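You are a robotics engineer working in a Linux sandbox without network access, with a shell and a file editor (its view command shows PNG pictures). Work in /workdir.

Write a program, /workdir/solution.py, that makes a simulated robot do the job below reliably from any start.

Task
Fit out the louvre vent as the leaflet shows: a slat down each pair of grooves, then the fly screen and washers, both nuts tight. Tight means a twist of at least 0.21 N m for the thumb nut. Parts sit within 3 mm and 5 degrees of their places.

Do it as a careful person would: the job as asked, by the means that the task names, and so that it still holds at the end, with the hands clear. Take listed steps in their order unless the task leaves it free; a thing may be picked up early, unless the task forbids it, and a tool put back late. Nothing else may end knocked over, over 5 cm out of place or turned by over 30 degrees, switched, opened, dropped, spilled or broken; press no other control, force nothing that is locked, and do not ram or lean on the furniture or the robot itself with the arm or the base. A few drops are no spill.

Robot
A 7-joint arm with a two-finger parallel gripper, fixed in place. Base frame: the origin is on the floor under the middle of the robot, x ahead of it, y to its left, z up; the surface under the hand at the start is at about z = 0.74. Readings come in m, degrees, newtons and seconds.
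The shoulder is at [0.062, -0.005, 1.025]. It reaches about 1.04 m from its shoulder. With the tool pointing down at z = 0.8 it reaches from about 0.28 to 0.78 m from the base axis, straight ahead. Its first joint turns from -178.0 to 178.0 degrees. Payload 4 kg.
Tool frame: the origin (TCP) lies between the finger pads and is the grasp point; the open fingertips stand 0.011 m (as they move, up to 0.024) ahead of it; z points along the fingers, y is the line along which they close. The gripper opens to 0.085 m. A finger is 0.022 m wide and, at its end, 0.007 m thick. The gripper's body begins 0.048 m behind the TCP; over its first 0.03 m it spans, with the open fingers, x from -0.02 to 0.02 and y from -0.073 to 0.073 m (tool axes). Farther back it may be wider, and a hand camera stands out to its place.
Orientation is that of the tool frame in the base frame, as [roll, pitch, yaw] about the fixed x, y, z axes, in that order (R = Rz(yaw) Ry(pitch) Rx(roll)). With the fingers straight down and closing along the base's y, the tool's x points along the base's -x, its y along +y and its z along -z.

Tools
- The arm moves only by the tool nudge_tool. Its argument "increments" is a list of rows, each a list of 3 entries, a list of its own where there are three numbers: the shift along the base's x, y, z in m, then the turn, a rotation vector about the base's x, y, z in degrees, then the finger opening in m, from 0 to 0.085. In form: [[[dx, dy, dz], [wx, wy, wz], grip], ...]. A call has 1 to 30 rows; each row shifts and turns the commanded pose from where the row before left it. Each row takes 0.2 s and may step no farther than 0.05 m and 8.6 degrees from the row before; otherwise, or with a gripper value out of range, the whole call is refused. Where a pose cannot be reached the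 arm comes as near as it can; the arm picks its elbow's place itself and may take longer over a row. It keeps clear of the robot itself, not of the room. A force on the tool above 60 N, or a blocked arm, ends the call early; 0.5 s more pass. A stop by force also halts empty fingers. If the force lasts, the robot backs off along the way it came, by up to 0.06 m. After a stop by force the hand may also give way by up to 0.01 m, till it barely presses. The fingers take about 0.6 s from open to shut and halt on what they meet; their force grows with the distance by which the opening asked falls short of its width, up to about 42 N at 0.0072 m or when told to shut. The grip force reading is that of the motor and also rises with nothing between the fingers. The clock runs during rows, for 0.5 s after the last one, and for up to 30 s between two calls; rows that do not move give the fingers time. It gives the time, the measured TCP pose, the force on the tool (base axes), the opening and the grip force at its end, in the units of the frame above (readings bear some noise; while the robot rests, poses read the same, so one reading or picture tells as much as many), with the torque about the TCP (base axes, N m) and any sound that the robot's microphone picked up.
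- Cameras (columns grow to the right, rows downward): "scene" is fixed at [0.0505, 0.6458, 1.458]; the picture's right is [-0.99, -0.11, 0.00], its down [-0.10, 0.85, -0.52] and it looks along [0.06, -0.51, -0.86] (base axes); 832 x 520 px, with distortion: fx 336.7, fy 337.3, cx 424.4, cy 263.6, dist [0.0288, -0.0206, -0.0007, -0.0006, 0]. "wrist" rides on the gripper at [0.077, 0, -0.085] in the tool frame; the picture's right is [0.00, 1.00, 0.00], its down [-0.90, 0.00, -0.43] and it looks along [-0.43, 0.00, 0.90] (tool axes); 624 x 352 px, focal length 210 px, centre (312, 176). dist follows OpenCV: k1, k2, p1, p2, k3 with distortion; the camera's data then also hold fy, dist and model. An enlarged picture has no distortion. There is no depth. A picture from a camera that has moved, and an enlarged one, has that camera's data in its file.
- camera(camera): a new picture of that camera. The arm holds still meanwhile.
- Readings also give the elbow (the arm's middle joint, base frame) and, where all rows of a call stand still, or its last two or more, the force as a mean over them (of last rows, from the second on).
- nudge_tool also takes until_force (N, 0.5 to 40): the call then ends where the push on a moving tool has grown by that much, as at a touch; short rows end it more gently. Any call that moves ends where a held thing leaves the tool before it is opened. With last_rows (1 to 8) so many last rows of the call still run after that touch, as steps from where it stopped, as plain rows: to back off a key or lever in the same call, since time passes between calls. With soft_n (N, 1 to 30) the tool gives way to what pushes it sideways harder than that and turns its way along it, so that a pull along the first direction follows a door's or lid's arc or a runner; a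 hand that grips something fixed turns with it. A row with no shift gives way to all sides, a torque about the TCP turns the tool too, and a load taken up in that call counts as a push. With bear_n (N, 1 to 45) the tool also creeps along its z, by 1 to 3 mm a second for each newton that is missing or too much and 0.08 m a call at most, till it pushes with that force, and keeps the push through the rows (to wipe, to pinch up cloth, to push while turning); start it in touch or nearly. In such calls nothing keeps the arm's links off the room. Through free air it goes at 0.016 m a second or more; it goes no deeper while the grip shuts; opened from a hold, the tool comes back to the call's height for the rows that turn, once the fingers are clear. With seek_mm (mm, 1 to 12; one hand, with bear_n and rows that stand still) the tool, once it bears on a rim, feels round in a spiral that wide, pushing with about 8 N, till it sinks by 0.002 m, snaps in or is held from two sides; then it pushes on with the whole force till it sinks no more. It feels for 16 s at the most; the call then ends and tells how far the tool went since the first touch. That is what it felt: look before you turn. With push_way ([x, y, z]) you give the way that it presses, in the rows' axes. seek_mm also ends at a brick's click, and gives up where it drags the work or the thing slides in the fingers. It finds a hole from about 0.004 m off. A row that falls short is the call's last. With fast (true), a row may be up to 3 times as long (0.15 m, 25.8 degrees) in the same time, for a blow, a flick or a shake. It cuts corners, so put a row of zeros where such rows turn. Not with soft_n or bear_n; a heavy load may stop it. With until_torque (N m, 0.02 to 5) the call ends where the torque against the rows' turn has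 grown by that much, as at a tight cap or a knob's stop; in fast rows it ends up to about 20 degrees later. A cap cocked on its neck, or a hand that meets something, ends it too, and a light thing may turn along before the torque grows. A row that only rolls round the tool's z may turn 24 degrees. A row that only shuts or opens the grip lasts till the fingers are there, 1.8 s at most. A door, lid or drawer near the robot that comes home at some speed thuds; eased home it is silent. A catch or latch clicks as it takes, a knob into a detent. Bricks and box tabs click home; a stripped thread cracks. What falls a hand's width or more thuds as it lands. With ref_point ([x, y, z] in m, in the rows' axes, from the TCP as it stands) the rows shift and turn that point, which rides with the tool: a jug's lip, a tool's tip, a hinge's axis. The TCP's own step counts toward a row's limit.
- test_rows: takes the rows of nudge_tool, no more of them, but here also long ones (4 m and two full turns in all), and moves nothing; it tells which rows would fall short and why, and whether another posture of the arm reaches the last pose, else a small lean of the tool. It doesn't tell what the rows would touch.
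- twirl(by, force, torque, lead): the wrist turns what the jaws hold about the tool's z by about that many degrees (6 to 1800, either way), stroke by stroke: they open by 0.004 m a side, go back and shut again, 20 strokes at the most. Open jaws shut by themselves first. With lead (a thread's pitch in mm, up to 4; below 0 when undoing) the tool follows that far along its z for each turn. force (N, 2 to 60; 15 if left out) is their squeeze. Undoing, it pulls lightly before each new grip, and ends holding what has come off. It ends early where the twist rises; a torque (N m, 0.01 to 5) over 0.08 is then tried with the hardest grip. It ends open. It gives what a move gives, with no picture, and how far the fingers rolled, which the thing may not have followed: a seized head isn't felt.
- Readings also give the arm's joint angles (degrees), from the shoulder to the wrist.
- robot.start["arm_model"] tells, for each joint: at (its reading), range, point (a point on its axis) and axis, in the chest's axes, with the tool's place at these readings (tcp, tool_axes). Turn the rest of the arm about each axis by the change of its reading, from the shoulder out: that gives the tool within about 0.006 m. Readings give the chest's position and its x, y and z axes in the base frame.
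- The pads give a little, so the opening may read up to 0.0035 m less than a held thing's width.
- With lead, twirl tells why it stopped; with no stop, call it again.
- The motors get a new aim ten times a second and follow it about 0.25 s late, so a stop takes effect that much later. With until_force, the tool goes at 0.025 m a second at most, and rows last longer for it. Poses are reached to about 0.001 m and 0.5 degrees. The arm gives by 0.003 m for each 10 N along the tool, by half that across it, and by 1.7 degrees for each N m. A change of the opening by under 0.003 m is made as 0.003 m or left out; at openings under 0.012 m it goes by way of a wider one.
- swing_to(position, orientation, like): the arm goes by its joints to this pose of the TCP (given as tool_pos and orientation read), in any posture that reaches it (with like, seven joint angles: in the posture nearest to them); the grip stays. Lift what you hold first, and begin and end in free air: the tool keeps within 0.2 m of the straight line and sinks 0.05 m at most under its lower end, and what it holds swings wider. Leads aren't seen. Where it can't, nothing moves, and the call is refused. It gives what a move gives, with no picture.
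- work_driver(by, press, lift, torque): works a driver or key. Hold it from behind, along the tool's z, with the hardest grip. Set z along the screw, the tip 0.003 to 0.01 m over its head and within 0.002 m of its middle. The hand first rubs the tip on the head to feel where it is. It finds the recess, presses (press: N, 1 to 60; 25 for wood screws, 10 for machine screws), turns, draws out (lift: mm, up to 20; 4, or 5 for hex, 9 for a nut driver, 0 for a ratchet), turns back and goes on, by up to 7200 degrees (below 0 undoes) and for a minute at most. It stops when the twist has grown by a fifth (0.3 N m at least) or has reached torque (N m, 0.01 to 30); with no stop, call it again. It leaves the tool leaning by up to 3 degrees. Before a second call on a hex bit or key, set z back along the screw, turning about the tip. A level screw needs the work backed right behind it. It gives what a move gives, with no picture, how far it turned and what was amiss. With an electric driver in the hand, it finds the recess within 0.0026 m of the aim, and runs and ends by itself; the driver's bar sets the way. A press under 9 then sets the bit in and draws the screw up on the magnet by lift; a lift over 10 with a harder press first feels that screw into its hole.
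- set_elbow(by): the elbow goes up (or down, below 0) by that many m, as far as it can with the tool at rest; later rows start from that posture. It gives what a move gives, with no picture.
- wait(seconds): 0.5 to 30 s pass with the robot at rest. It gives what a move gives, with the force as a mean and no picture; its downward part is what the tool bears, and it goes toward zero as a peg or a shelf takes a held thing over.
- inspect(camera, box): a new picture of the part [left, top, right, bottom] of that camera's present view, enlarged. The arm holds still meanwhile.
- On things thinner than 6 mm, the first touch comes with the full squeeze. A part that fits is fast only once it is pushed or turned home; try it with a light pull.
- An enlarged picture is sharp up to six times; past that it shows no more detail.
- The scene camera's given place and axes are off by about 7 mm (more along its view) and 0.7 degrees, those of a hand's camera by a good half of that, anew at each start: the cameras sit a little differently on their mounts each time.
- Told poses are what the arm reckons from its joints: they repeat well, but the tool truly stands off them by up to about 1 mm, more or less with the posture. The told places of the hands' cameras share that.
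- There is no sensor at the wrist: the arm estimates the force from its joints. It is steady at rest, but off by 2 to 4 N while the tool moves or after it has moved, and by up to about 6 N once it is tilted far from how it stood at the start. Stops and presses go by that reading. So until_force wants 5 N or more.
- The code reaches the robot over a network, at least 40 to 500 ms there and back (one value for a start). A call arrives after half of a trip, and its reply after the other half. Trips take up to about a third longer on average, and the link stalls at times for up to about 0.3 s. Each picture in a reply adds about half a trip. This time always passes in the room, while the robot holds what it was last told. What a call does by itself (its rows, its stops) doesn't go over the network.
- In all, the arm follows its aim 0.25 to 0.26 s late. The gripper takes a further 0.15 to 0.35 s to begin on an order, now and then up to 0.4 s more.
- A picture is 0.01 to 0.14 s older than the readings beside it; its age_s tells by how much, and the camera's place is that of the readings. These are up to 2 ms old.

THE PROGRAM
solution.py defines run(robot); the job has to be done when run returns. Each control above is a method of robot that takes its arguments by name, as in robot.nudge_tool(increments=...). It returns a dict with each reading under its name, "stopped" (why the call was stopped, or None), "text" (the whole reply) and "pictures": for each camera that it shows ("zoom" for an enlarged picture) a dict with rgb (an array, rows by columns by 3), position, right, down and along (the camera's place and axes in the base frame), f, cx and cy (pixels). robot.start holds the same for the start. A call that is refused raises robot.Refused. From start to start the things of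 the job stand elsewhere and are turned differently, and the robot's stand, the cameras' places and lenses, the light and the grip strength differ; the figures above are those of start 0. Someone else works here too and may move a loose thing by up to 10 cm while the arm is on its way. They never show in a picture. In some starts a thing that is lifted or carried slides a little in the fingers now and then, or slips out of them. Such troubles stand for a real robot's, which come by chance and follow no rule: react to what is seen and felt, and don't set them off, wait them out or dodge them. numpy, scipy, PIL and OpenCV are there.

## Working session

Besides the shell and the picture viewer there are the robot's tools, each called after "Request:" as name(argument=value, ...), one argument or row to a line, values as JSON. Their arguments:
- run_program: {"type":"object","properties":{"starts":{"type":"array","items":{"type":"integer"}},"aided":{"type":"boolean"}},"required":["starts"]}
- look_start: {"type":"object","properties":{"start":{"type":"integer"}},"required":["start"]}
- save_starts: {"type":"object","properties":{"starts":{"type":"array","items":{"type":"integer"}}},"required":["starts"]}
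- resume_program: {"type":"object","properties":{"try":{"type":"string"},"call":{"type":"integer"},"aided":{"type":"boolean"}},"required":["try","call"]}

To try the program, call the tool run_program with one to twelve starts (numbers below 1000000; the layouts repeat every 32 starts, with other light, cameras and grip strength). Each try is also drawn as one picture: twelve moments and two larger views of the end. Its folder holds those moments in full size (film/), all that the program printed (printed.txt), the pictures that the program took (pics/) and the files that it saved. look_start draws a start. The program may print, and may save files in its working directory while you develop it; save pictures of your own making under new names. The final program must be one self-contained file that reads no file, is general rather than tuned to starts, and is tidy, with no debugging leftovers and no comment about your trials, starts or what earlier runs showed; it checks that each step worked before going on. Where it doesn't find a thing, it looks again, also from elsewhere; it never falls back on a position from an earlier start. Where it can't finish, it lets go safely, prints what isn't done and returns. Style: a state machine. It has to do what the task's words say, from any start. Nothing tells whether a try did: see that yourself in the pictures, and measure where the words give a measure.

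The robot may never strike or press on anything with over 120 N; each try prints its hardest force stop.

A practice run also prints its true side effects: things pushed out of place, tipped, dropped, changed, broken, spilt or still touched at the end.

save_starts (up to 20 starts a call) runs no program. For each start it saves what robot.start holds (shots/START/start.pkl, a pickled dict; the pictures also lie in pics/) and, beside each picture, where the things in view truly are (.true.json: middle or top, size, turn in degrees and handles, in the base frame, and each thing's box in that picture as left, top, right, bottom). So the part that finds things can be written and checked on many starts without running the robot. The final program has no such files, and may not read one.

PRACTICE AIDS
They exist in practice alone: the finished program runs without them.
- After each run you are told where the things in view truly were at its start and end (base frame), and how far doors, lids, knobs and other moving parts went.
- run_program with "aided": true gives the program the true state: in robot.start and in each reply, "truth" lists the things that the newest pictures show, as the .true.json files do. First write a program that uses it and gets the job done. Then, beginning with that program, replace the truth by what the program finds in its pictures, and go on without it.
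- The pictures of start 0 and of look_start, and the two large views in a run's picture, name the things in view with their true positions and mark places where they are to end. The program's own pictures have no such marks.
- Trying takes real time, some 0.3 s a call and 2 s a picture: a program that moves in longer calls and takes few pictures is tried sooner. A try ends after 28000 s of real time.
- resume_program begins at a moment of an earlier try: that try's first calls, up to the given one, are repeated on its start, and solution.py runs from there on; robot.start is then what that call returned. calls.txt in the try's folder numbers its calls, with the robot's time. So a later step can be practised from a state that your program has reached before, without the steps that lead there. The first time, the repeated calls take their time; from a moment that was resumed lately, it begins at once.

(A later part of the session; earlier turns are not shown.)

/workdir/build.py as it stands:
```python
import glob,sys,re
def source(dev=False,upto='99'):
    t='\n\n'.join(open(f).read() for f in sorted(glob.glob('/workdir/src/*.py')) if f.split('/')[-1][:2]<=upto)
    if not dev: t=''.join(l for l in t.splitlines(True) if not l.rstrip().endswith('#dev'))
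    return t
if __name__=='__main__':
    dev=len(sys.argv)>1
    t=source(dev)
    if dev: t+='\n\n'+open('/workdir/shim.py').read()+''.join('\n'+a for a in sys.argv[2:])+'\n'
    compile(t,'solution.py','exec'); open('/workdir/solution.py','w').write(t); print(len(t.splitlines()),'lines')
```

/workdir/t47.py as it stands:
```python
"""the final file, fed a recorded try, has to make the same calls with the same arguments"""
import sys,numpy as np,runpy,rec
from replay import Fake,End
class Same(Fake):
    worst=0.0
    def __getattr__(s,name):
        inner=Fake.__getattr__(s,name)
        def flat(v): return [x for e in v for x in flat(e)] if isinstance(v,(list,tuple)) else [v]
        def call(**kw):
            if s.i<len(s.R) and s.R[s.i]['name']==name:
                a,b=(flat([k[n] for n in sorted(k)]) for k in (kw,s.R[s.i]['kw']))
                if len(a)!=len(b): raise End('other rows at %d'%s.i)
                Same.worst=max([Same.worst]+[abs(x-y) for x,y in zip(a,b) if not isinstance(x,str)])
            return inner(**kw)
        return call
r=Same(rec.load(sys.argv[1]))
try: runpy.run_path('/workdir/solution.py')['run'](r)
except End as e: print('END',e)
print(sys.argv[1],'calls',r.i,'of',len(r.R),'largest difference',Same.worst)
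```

View /workdir/v1.png

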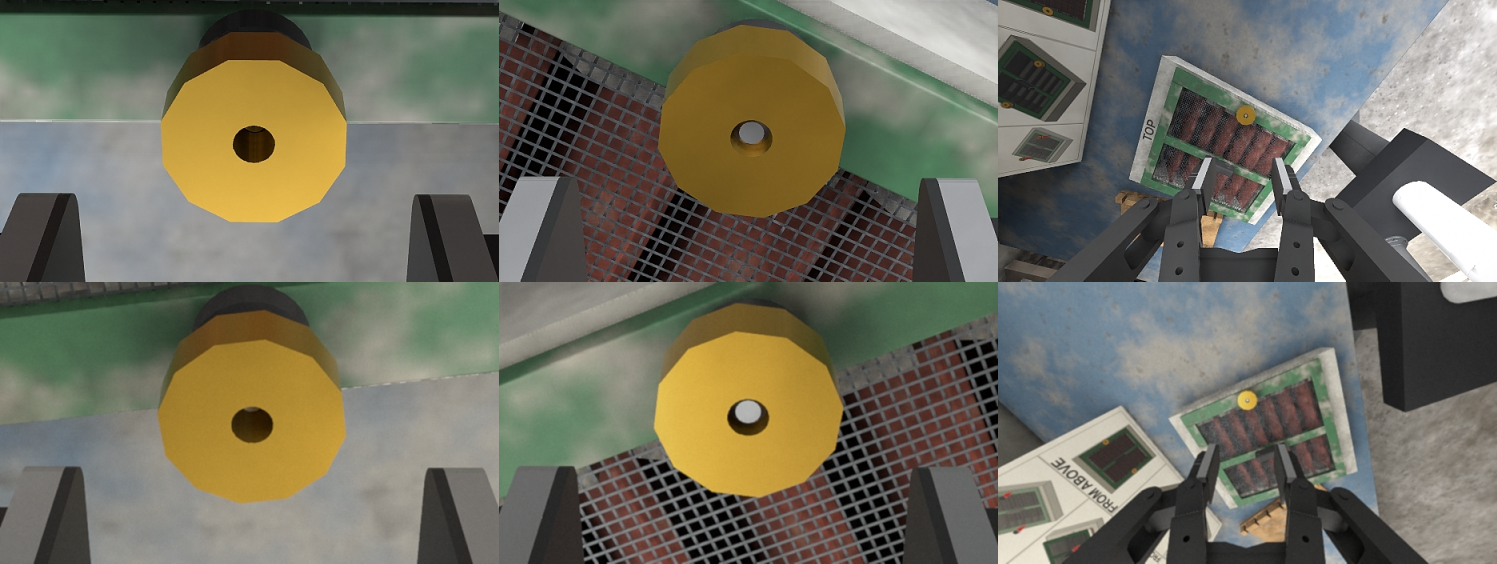

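Request:
run_program(
  starts=[148,149,150,151,152,153,154,155,156,157,158,159],
)

```text
start 148: the program ran to its end; ended at 1586 s after 672 calls; force stops 0; side effects: none; picture: runs/040_start148/film.png
truly, at the start (base frame, m): louvre slat middle [0.413, 0.459, 0.775], turned -93.0 degrees; louvre slat middle [0.459, 0.457, 0.775], turned -93.0 degrees; louvre slat middle [0.505, 0.455, 0.775], turned -93.0 degrees; louvre slat middle [0.551, 0.453, 0.775], turned -93.0 degrees; louvre slat middle [0.596, 0.451, 0.775], turned -93.0 degrees; louvre slat middle [0.642, 0.449, 0.775], turned -93.0 degrees; fly screen middle [0.506, -0.241, 0.755], turned 1.0 degrees; rubber washer middle [0.572, -0.017, 0.744], turned 85.0 degrees; rubber washer middle [0.72, -0.094, 0.744], turned -6.0 degrees; thumb nut middle [0.762, -0.319, 0.748], turned 136.0 degrees; thumb nut middle [0.669, -0.091, 0.748], turned 89.0 degrees; louvre frame middle [0.55, 0.15, 0.782], turned -90.0 degrees
truly, at the end (base frame, m): louvre slat middle [0.533, 0.15, 0.77], turned 90.0 degrees; louvre slat middle [0.465, 0.15, 0.77], turned 90.0 degrees; louvre slat middle [0.499, 0.15, 0.77], turned 90.0 degrees; louvre slat middle [0.567, 0.15, 0.77], turned 90.0 degrees; louvre slat middle [0.601, 0.15, 0.77], turned 90.0 degrees; louvre slat middle [0.635, 0.149, 0.77], turned 90.0 degrees; fly screen middle [0.549, 0.149, 0.81], turned 90.0 degrees; rubber washer middle [0.55, 0.037, 0.807], turned -97.0 degrees; thumb nut middle [0.55, 0.036, 0.819], turned -133.0 degrees; thumb nut middle [0.55, 0.264, 0.819], turned -7.0 degrees; louvre frame middle [0.55, 0.15, 0.782], turned -90.0 degrees; leaflet middle [0.86, 0.203, 0.873], turned -91.0 degrees
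setback: the part slipped out of the fingers
setback: the part slipped out of the fingers
done: six slats, the fly screen and both washers are in place, and both nuts are tight

start 149: the program ran to its end; ended at 1257 s after 568 calls; force stops 0; side effects: none; picture: runs/040_start149/film.png
truly, at the start (base frame, m): louvre slat middle [0.373, 0.389, 0.775], turned -96.0 degrees; louvre slat middle [0.419, 0.384, 0.775], turned -96.0 degrees; louvre slat middle [0.464, 0.379, 0.775], turned -96.0 degrees; louvre slat middle [0.51, 0.374, 0.775], turned -96.0 degrees; louvre slat middle [0.556, 0.369, 0.775], turned -96.0 degrees; louvre slat middle [0.602, 0.365, 0.775], turned -96.0 degrees; fly screen middle [0.457, -0.26, 0.755], turned -169.0 degrees; rubber washer middle [0.76, -0.265, 0.744], turned 134.0 degrees; rubber washer middle [0.735, -0.372, 0.744], turned 21.0 degrees; thumb nut middle [0.659, -0.201, 0.748], turned 73.0 degrees; thumb nut middle [0.622, -0.082, 0.748], turned 7.0 degrees; slat rack middle [0.487, 0.377, 0.753], turned -96.0 degrees; louvre frame middle [0.5, 0.1, 0.782], turned -90.0 degrees
truly, at the end (base frame, m): louvre slat middle [0.415, 0.1, 0.77], turned 90.0 degrees; louvre slat middle [0.449, 0.1, 0.77], turned 90.0 degrees; louvre slat middle [0.483, 0.1, 0.77], turned 90.0 degrees; louvre slat middle [0.517, 0.101, 0.77], turned 90.0 degrees; louvre slat middle [0.551, 0.1, 0.77], turned 90.0 degrees; louvre slat middle [0.585, 0.101, 0.77], turned 90.0 degrees; fly screen middle [0.499, 0.101, 0.81], turned -90.0 degrees; rubber washer middle [0.499, -0.014, 0.807], turned -157.0 degrees; rubber washer middle [0.499, 0.214, 0.807], turned -30.0 degrees; thumb nut middle [0.5, 0.214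, 0.819], turned -13.0 degrees; thumb nut middle [0.5, -0.014, 0.819], turned 167.0 degrees; louvre frame middle [0.5, 0.1, 0.782], turned -90.0 degrees; leaflet middle [0.846, 0.017, 0.873], turned -90.0 degrees
done: six slats, the fly screen and both washers are in place, and both nuts are tight

start 150: the program ran to its end; ended at 1242 s after 528 calls; force stops 0; side effects: none; picture: runs/040_start150/film.png
truly, at the start (base frame, m): louvre slat middle [0.37, 0.486, 0.775], turned -101.0 degrees; louvre slat middle [0.415, 0.478, 0.775], turned -101.0 degrees; louvre slat middle [0.46, 0.469, 0.775], turned -101.0 degrees; louvre slat middle [0.506, 0.46, 0.775], turned -101.0 degrees; louvre slat middle [0.551, 0.451, 0.775], turned -101.0 degrees; louvre slat middle [0.596, 0.442, 0.775], turned -101.0 degrees; fly screen middle [0.448, -0.182, 0.755], turned 2.0 degrees; rubber washer middle [0.683, 0.177, 0.744], turned -119.0 degrees; rubber washer middle [0.613, -0.057, 0.744], turned -29.0 degrees; thumb nut middle [0.638, -0.216, 0.748], turned -3.0 degrees; thumb nut middle [0.618, -0.344, 0.748], turned 150.0 degrees; louvre frame middle [0.5, 0.15, 0.782], turned -90.0 degrees
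truly, at the end (base frame, m): louvre slat middle [0.415, 0.15, 0.77], turned 90.0 degrees; louvre slat middle [0.449, 0.151, 0.77], turned 90.0 degrees; louvre slat middle [0.551, 0.15, 0.77], turned 90.0 degrees; louvre slat middle [0.517, 0.151, 0.77], turned 90.0 degrees; louvre slat middle [0.483, 0.15, 0.77], turned 90.0 degrees; louvre slat middle [0.585, 0.151, 0.77], turned 90.0 degrees; fly screen middle [0.5, 0.15, 0.81], turned 90.0 degrees; rubber washer middle [0.5, 0.263, 0.807], turned 157.0 degrees; rubber washer middle [0.499, 0.036, 0.807], turned 116.0 degrees; thumb nut middle [0.5, 0.264, 0.819], turned -107.0 degrees; thumb nut middle [0.5, 0.036, 0.819], turned -109.0 degrees; louvre frame middle [0.5, 0.15, 0.782], turned -90.0 degrees; leaflet middle [0.831, 0.213, 0.873], turned -89.0 degrees
done: six slats, the fly screen and both washers are in place, and both nuts are tight

start 151: the program ran to its end; ended at 1587 s after 605 calls; force stops 0; side effects: none; picture: runs/040_start151/film.png
truly, at the start (base frame, m): louvre slat middle [0.314, 0.425, 0.775], turned -104.0 degrees; louvre slat middle [0.359, 0.414, 0.775], turned -104.0 degrees; louvre slat middle [0.403, 0.403, 0.775], turned -104.0 degrees; louvre slat middle [0.448, 0.392, 0.775], turned -104.0 degrees; louvre slat middle [0.493, 0.381, 0.775], turned -104.0 degrees; louvre slat middle [0.537, 0.371, 0.775], turned -104.0 degrees; fly screen middle [0.395, -0.184, 0.755], turned -90.0 degrees; rubber washer middle [0.586, -0.272, 0.744], turned 115.0 degrees; rubber washer middle [0.645, 0.123, 0.744], turned 115.0 degrees; thumb nut middle [0.649, -0.271, 0.748], turned -1.0 degrees; thumb nut middle [0.713, -0.252, 0.748], turned -163.0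 degrees; louvre frame middle [0.45, 0.1, 0.782], turned -90.0 degrees; leaflet middle [0.8, 0.107, 0.873], turned -87.0 degrees
truly, at the end (base frame, m): louvre slat middle [0.365, 0.099, 0.77], turned 90.0 degrees; louvre slat middle [0.399, 0.099, 0.77], turned 90.0 degrees; louvre slat middle [0.433, 0.1, 0.77], turned 90.0 degrees; louvre slat middle [0.467, 0.101, 0.77], turned 90.0 degrees; louvre slat middle [0.501, 0.1, 0.77], turned 90.0 degrees; louvre slat middle [0.535, 0.1, 0.77], turned 90.0 degrees; fly screen middle [0.449, 0.1, 0.81], turned -90.0 degrees; rubber washer middle [0.45, -0.013, 0.807], turned -121.0 degrees; rubber washer middle [0.45, 0.214, 0.807], turned 23.0 degrees; thumb nut middle [0.45, -0.014, 0.819], turned 75.0 degrees; thumb nut middle [0.45, 0.214, 0.819], turned 103.0 degrees; louvre frame middle [0.45, 0.1, 0.782], turned -90.0 degrees; leaflet middle [0.8, 0.107, 0.873], turned -87.0 degrees
setback: the part slipped out of the fingers
setback: the nut is not where it was
done: six slats, the fly screen and both washers are in place, and both nuts are tight

start 152: the program ran to its end; ended at 1497 s after 647 calls; force stops 0; side effects: none; picture: runs/040_start152/film.png
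truly, at the start (base frame, m): louvre slat middle [0.325, 0.404, 0.775], turned -73.0 degrees; louvre slat middle [0.369, 0.418, 0.775], turned -73.0 degrees; louvre slat middle [0.413, 0.431, 0.775], turned -73.0 degrees; louvre slat middle [0.457, 0.444, 0.775], turned -73.0 degrees; louvre slat middle [0.501, 0.458, 0.775], turned -73.0 degrees; louvre slat middle [0.545, 0.471, 0.775], turned -73.0 degrees; fly screen middle [0.464, -0.27, 0.755], turned -25.0 degrees; rubber washer middle [0.407, -0.047, 0.744], turned 156.0 degrees; rubber washer middle [0.725, -0.038, 0.744], turned -64.0 degrees; thumb nut middle [0.565, -0.049, 0.748], turned -43.0 degrees; thumb nut middle [0.646, -0.051, 0.748], turned -1.0 degrees; slat rack middle [0.435, 0.438, 0.753], turned -73.0 degrees; louvre frame middle [0.45, 0.15, 0.782], turned -90.0 degrees
truly, at the end (base frame, m): louvre slat middle [0.365, 0.15, 0.77], turned 90.0 degrees; louvre slat middle [0.399, 0.15, 0.77], turned 90.0 degrees; louvre slat middle [0.433, 0.15, 0.77], turned 90.0 degrees; louvre slat middle [0.467, 0.15, 0.77], turned 90.0 degrees; louvre slat middle [0.501, 0.15, 0.77], turned 90.0 degrees; louvre slat middle [0.535, 0.151, 0.77], turned 90.0 degrees; fly screen middle [0.45, 0.15, 0.81], turned -90.0 degrees; rubber washer middle [0.449, 0.036, 0.807], turned -35.0 degrees; thumb nut middle [0.45, 0.036, 0.819], turned 95.0 degrees; thumb nut middle [0.45, 0.264, 0.819], turned -17.0 degrees; louvre frame middle [0.45, 0.15, 0.782], turned -90.0 degrees; leaflet middle [0.746, 0.216, 0.873], turned -87.0 degrees
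done: six slats, the fly screen and both washers are in place, and both nuts are tight

start 153: the program ran to its end; ended at 1221 s after 533 calls; force stops 0; side effects: none; picture: runs/040_start153/film.png
truly, at the start (base frame, m): louvre slat middle [0.337, 0.464, 0.775], turned -73.0 degrees; louvre slat middle [0.381, 0.478, 0.775], turned -73.0 degrees; louvre slat middle [0.425, 0.491, 0.775], turned -73.0 degrees; louvre slat middle [0.469, 0.504, 0.775], turned -73.0 degrees; louvre slat middle [0.513, 0.518, 0.775], turned -73.0 degrees; louvre slat middle [0.557, 0.531, 0.775], turned -73.0 degrees; fly screen middle [0.429, -0.125, 0.755], turned 167.0 degrees; rubber washer middle [0.813, -0.143, 0.744], turned -7.0 degrees; rubber washer middle [0.646, -0.039, 0.744], turned 18.0 degrees; thumb nut middle [0.739, -0.011, 0.748], turned 146.0 degrees; thumb nut middle [0.711, -0.139, 0.748], turned 78.0 degrees; slat rack middle [0.447, 0.498, 0.753], turned -73.0 degrees; louvre frame middle [0.45, 0.2, 0.782], turned -90.0 degrees
truly, at the end (base frame, m): louvre slat middle [0.365, 0.2, 0.77], turned 90.0 degrees; louvre slat middle [0.399, 0.201, 0.77], turned 90.0 degrees; louvre slat middle [0.433, 0.201, 0.77], turned 90.0 degrees; louvre slat middle [0.467, 0.201, 0.77], turned 90.0 degrees; louvre slat middle [0.501, 0.2, 0.77], turned 90.0 degrees; louvre slat middle [0.535, 0.2, 0.77], turned 90.0 degrees; fly screen middle [0.45, 0.2, 0.81], turned 90.0 degrees; rubber washer middle [0.45, 0.086, 0.807], turned 100.0 degrees; thumb nut middle [0.45, 0.314, 0.819], turned 132.0 degrees; thumb nut middle [0.45, 0.086, 0.819], turned 137.0 degrees; louvre frame middle [0.45, 0.2, 0.782], turned -90.0 degrees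; leaflet middle [0.814, 0.272, 0.873], turned -88.0 degrees
done: six slats, the fly screen and both washers are in place, and both nuts are tight

start 154: the program ran to its end; ended at 1300 s after 568 calls; force stops 0; side effects: none; picture: runs/040_start154/film.png
truly, at the start (base frame, m): louvre slat middle [0.453, 0.376, 0.775], turned -64.0 degrees; louvre slat middle [0.495, 0.397, 0.775], turned -64.0 degrees; louvre slat middle [0.536, 0.417, 0.775], turned -64.0 degrees; louvre slat middle [0.578, 0.437, 0.775], turned -64.0 degrees; louvre slat middle [0.619, 0.457, 0.775], turned -64.0 degrees; louvre slat middle [0.66, 0.477, 0.775], turned -64.0 degrees; fly screen middle [0.517, -0.214, 0.755], turned -90.0 degrees; rubber washer middle [0.747, -0.005, 0.744], turned 35.0 degrees; rubber washer middle [0.767, 0.076, 0.744], turned 89.0 degrees; thumb nut middle [0.73, -0.304, 0.748], turned 83.0 degrees; thumb nut middle [0.708, -0.105, 0.748], turned -41.0 degrees; louvre frame middle [0.55, 0.1, 0.782], turned -90.0 degrees; slat rack middle [0.557, 0.427, 0.753], turned -64.0 degrees
truly, at the end (base frame, m): louvre slat middle [0.465, 0.1, 0.77], turned 90.0 degrees; louvre slat middle [0.499, 0.1, 0.77], turned 90.0 degrees; louvre slat middle [0.533, 0.1, 0.77], turned 90.0 degrees; louvre slat middle [0.567, 0.099, 0.77], turned 90.0 degrees; louvre slat middle [0.601, 0.1, 0.77], turned 90.0 degrees; louvre slat middle [0.635, 0.101, 0.77], turned 90.0 degrees; fly screen middle [0.55, 0.101, 0.81], turned -90.0 degrees; rubber washer middle [0.55, 0.214, 0.807], turned -69.0 degrees; rubber washer middle [0.55, -0.013, 0.807], turned 21.0 degrees; thumb nut middle [0.55, -0.014, 0.819], turned 167.0 degrees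; thumb nut middle [0.55, 0.214, 0.819], turned -106.0 degrees; louvre frame middle [0.55, 0.1, 0.782], turned -90.0 degrees; leaflet middle [0.904, 0.069, 0.873], turned -93.0 degrees
setback: the part slipped out of the fingers
done: six slats, the fly screen and both washers are in place, and both nuts are tight

start 155: the program ran to its end; ended at 1704 s after 692 calls; force stops 0; side effects: none; picture: runs/040_start155/film.png
truly, at the start (base frame, m): louvre slat middle [0.298, 0.438, 0.775], turned -97.0 degrees; louvre slat middle [0.344, 0.432, 0.775], turned -97.0 degrees; louvre slat middle [0.389, 0.427, 0.775], turned -97.0 degrees; louvre slat middle [0.435, 0.421, 0.775], turned -97.0 degrees; louvre slat middle [0.48, 0.416, 0.775], turned -97.0 degrees; louvre slat middle [0.526, 0.41, 0.775], turned -97.0 degrees; fly screen middle [0.37, -0.178, 0.755], turned -75.0 degrees; rubber washer middle [0.578, 0.1, 0.744], turned 171.0 degrees; rubber washer middle [0.55, -0.119, 0.744], turned -4.0 degrees; thumb nut middle [0.572, -0.047, 0.748], turned 95.0 degrees; thumb nut middle [0.604, -0.163, 0.748], turned -87.0 degrees; slat rack middle [0.412, 0.424, 0.753], turned -97.0 degrees; louvre frame middle [0.4, 0.15, 0.782], turned -90.0 degrees
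truly, at the end (base frame, m): louvre slat middle [0.315, 0.15, 0.77], turned 90.0 degrees; louvre slat middle [0.349, 0.15, 0.77], turned 90.0 degrees; louvre slat middle [0.383, 0.15, 0.77], turned 90.0 degrees; louvre slat middle [0.417, 0.149, 0.77], turned 90.0 degrees; louvre slat middle [0.451, 0.149, 0.77], turned -90.0 degrees; louvre slat middle [0.485, 0.15, 0.77], turned 90.0 degrees; fly screen middle [0.401, 0.15, 0.81], turned -90.0 degrees; rubber washer middle [0.399, 0.036, 0.807], turned -102.0 degrees; rubber washer middle [0.4, 0.263, 0.807], turned -74.0 degrees; thumb nut middle [0.4, 0.036, 0.819], turned 165.0 degrees; thumb nut middle [0.4, 0.264, 0.819], turned 163.0 degrees; louvre frame middle [0.4, 0.15, 0.782], turned -90.0 degrees; leaflet middle [0.752, 0.152, 0.873], turned -94.0 degrees
setback: the part slipped out of the fingers
setback: the nut is not where it was
done: six slats, the fly screen and both washers are in place, and both nuts are tight

start 156: the program ran to its end; ended at 1377 s after 546 calls; force stops 0; side effects: none; picture: runs/040_start156/film.png
truly, at the start (base frame, m): louvre slat middle [0.333, 0.508, 0.775], turned -84.0 degrees; louvre slat middle [0.379, 0.513, 0.775], turned -84.0 degrees; louvre slat middle [0.425, 0.517, 0.775], turned -84.0 degrees; louvre slat middle [0.471, 0.522, 0.775], turned -84.0 degrees; louvre slat middle [0.516, 0.527, 0.775], turned -84.0 degrees; louvre slat middle [0.562, 0.531, 0.775], turned -84.0 degrees; fly screen middle [0.413, -0.116, 0.755], turned 92.0 degrees; rubber washer middle [0.563, 0.041, 0.744], turned 173.0 degrees; rubber washer middle [0.659, 0.026, 0.744], turned -177.0 degrees; thumb nut middle [0.641, -0.134, 0.748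], turned 135.0 degrees; thumb nut middle [0.582, -0.049, 0.748], turned 79.0 degrees; louvre frame middle [0.45, 0.2, 0.782], turned -90.0 degrees; slat rack middle [0.448, 0.52, 0.753], turned -84.0 degrees
truly, at the end (base frame, m): louvre slat middle [0.365, 0.199, 0.77], turned 90.0 degrees; louvre slat middle [0.399, 0.199, 0.77], turned 90.0 degrees; louvre slat middle [0.433, 0.2, 0.77], turned 90.0 degrees; louvre slat middle [0.467, 0.2, 0.77], turned 90.0 degrees; louvre slat middle [0.501, 0.2, 0.77], turned 90.0 degrees; louvre slat middle [0.535, 0.2, 0.77], turned 90.0 degrees; fly screen middle [0.45, 0.199, 0.81], turned 90.0 degrees; rubber washer middle [0.449, 0.087, 0.807], turned -8.0 degrees; rubber washer middle [0.45, 0.313, 0.807], turned -68.0 degrees; thumb nut middle [0.45, 0.086, 0.819], turned -165.0 degrees; thumb nut middle [0.45, 0.314, 0.819], turned -47.0 degrees; louvre frame middle [0.45, 0.2, 0.782], turned -90.0 degrees; leaflet middle [0.805, 0.187, 0.873], turned -91.0 degrees
setback: the screen is not where it was
done: six slats, the fly screen and both washers are in place, and both nuts are tight

start 157: the program ran to its end; ended at 1251 s after 558 calls; force stops 0; side effects: none; picture: runs/040_start157/film.png
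truly, at the start (base frame, m): louvre slat middle [0.4, 0.568, 0.775], turned -114.0 degrees; louvre slat middle [0.442, 0.549, 0.775], turned -114.0 degrees; louvre slat middle [0.484, 0.53, 0.775], turned -114.0 degrees; louvre slat middle [0.526, 0.511, 0.775], turned -114.0 degrees; louvre slat middle [0.568, 0.492, 0.775], turned -114.0 degrees; louvre slat middle [0.61, 0.474, 0.775], turned -114.0 degrees; fly screen middle [0.447, -0.133, 0.755], turned 179.0 degrees; rubber washer middle [0.618, -0.144, 0.744], turned 82.0 degrees; rubber washer middle [0.664, -0.041, 0.744], turned 164.0 degrees; thumb nut middle [0.641, 0.3, 0.748], turned -134.0 degrees; thumb nut middle [0.663, -0.193, 0.748], turned 26.0 degrees; louvre frame middle [0.45, 0.2, 0.782], turned -90.0 degrees
truly, at the end (base frame, m): louvre slat middle [0.365, 0.201, 0.77], turned 90.0 degrees; louvre slat middle [0.399, 0.2, 0.77], turned 90.0 degrees; louvre slat middle [0.433, 0.2, 0.77], turned 90.0 degrees; louvre slat middle [0.535, 0.2, 0.77], turned 90.0 degrees; louvre slat middle [0.501, 0.2, 0.77], turned 90.0 degrees; louvre slat middle [0.467, 0.2, 0.77], turned 90.0 degrees; fly screen middle [0.449, 0.2, 0.81], turned 90.0 degrees; rubber washer middle [0.45, 0.087, 0.807], turned -171.0 degrees; rubber washer middle [0.449, 0.313, 0.807], turned 16.0 degrees; thumb nut middle [0.45, 0.314, 0.819], turned 100.0 degrees; thumb nut middle [0.45, 0.086, 0.819], turned 101.0 degrees; louvre frame middle [0.45, 0.2, 0.782], turned -90.0 degrees; leaflet middle [0.798, 0.201, 0.873], turned -90.0 degrees
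done: six slats, the fly screen and both washers are in place, and both nuts are tight

start 158: the program ran to its end; ended at 1281 s after 578 calls; force stops 0; side effects: none; picture: runs/040_start158/film.png
truly, at the start (base frame, m): louvre slat middle [0.341, 0.515, 0.775], turned -94.0 degrees; louvre slat middle [0.387, 0.511, 0.775], turned -94.0 degrees; louvre slat middle [0.432, 0.508, 0.775], turned -94.0 degrees; louvre slat middle [0.478, 0.504, 0.775], turned -94.0 degrees; louvre slat middle [0.524, 0.501, 0.775], turned -94.0 degrees; louvre slat middle [0.57, 0.497, 0.775], turned -94.0 degrees; fly screen middle [0.4, -0.097, 0.755], turned -86.0 degrees; rubber washer middle [0.638, 0.281, 0.744], turned 12.0 degrees; rubber washer middle [0.577, -0.056, 0.744], turned 105.0 degrees; thumb nut middle [0.589, -0.31, 0.748], turned -112.0 degrees; thumb nut middle [0.686, -0.059, 0.748], turned 85.0 degrees; louvre frame middle [0.45, 0.2, 0.782], turned -90.0 degrees; leaflet middle [0.79, 0.201, 0.873], turned -95.0 degrees
truly, at the end (base frame, m): louvre slat middle [0.365, 0.2, 0.77], turned 90.0 degrees; louvre slat middle [0.399, 0.2, 0.77], turned 90.0 degrees; louvre slat middle [0.433, 0.2, 0.77], turned 90.0 degrees; louvre slat middle [0.467, 0.2, 0.77], turned 90.0 degrees; louvre slat middle [0.501, 0.201, 0.77], turned 90.0 degrees; louvre slat middle [0.535, 0.201, 0.77], turned 90.0 degrees; fly screen middle [0.45, 0.199, 0.81], turned -90.0 degrees; rubber washer middle [0.45, 0.087, 0.807], turned 103.0 degrees; rubber washer middle [0.45, 0.314, 0.807], turned 19.0 degrees; thumb nut middle [0.45, 0.086, 0.819], turned -14.0 degrees; thumb nut middle [0.45, 0.314, 0.819], turned 105.0 degrees;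 louvre frame middle [0.45, 0.2, 0.782], turned -90.0 degrees; leaflet middle [0.79, 0.201, 0.873], turned -95.0 degrees
done: six slats, the fly screen and both washers are in place, and both nuts are tight

start 159: the program ran to its end; ended at 1332 s after 645 calls; force stops 0; side effects: none; picture: runs/040_start159/film.png
truly, at the start (base frame, m): louvre slat middle [0.294, 0.493, 0.775], turned -91.0 degrees; louvre slat middle [0.34, 0.492, 0.775], turned -91.0 degrees; louvre slat middle [0.386, 0.492, 0.775], turned -91.0 degrees; louvre slat middle [0.432, 0.491, 0.775], turned -91.0 degrees; louvre slat middle [0.478, 0.491, 0.775], turned -91.0 degrees; louvre slat middle [0.524, 0.49, 0.775], turned -91.0 degrees; fly screen middle [0.345, -0.105, 0.755], turned -84.0 degrees; rubber washer middle [0.592, 0.194, 0.744], turned 26.0 degrees; rubber washer middle [0.535, -0.125, 0.744], turned -91.0 degrees; thumb nut middle [0.564, 0.02, 0.748], turned 52.0 degrees; thumb nut middle [0.59, -0.063, 0.748], turned 33.0 degrees; slat rack middle [0.409, 0.492, 0.753], turned -91.0 degrees; louvre frame middle [0.4, 0.2, 0.782], turned -90.0 degrees
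truly, at the end (base frame, m): louvre slat middle [0.315, 0.201, 0.77], turned 90.0 degrees; louvre slat middle [0.349, 0.2, 0.77], turned 90.0 degrees; louvre slat middle [0.383, 0.2, 0.77], turned 90.0 degrees; louvre slat middle [0.417, 0.201, 0.77], turned 90.0 degrees; louvre slat middle [0.451, 0.2, 0.77], turned 90.0 degrees; louvre slat middle [0.485, 0.201, 0.77], turned 90.0 degrees; fly screen middle [0.4, 0.201, 0.81], turned -90.0 degrees; rubber washer middle [0.4, 0.314, 0.807], turned -67.0 degrees; rubber washer middle [0.4, 0.086, 0.807], turned 22.0 degrees; thumb nut middle [0.4, 0.086, 0.819], turned 166.0 degrees; thumb nut middle [0.4, 0.314, 0.819], turned -83.0 degrees; louvre frame middle [0.4, 0.2, 0.782], turned -90.0 degrees; leaflet middle [0.764, 0.228, 0.873], turned -91.0 degrees
done: six slats, the fly screen and both washers are in place, and both nuts are tight
```

```bash
cd /workdir; for s in 148 152 153; do grep "ring height washer" runs/040_start$s/log.txt | tr '\n' '|'; echo; done; for d in runs/039_* runs/040_*; do echo -n "$(grep -c 'rose to the torque asked' $d/log.txt) "; done; echo; grep -l "TB \|CRASH" runs/040*/log.txt
python build.py; cp solution.py final_041.py; rm -rf src_041; cp -r src src_041; md5sum solution.py; diff final_037.py solution.py; awk 'length>120' solution.py | wc -l; grep -n "note(\|#dev\|open(\|pickle\|truth\|traceback" solution.py; python t47.py 040_start154
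```

```text
529 984s ring height washer [0.4439 -0.8103 -0.1221] 0.9304|561 1031s ring height washer [0.2412 0.4209 -0.1404] 0.7522|
498 882s ring height washer [0.4836 -0.1915 -0.2184] 0.8621|546 948s ring height washer [-0.5987 0.2213 -0.5231] 0.8378|
400 652s ring height washer [0.7304 -0.0260 -0.2186] 0.7544|429 693s ring height washer [-0.3574 0.0768 -0.0228] 0.7000|
6 5 5 6 6 3 6 5 6 5 5 6 6 6 6 6 6 6 6 6 6 4 6 5 
1973 lines
aaf335ae0ad34a3c774b77f0c3ce7edc  solution.py
1325a1326
>         """The leaflet stands behind the vent, whose own edges look much like its foot."""
1327,1328c1328,1330
<         found = search(views, LEAFLET, behind, 0.2, self.vent.yaw + np.arange(-30, 31, 2), count=3)
<         fit = found and best_fit(views, LEAFLET, [pose for _, pose in found], LEVEL, 8)
---
>         found = search(views, LEAFLET, behind, 0.2, self.vent.yaw + np.arange(-30, 31, 2), count=6)
>         poses = [pose for _, pose in found if self.vent.into(pose.p)[0] > VENT_OUTER[0] + 0.03]
>         fit = poses and best_fit(views, LEAFLET, poses[:3], LEVEL, 8)
1791a1794
>         least = 0.47 - 0.02 * self.setbacks    # each new try takes a close look at fainter marks
1795c1798
<                 if score > 0.47 and all(np.linalg.norm((pose.p - other.p)[:2]) > 0.02 for other in others):
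---
>                 if score > least and all(np.linalg.norm((pose.p - other.p)[:2]) > 0.02 for other in others):
1803c1806
<         """Looks over the table and then, for one that may have fallen there, over the screen."""
---
>         """Looks over the table, from nearer at each try, and then over the screen for one that has fallen there."""
1811c1814
<                 self.spot_rings(self.hide_known(arm.look_at(spot, 0.36)), spot, 0.25, 0)
---
>                 self.spot_rings(self.hide_known(arm.look_at(spot, 0.36 - 0.01 * self.setbacks)), spot, 0.25, 0)
0
setback: the part slipped out of the fingers
done: six slats, the fly screen and both washers are in place, and both nuts are tight
040_start154 calls 568 of 569 largest difference 0.0
```

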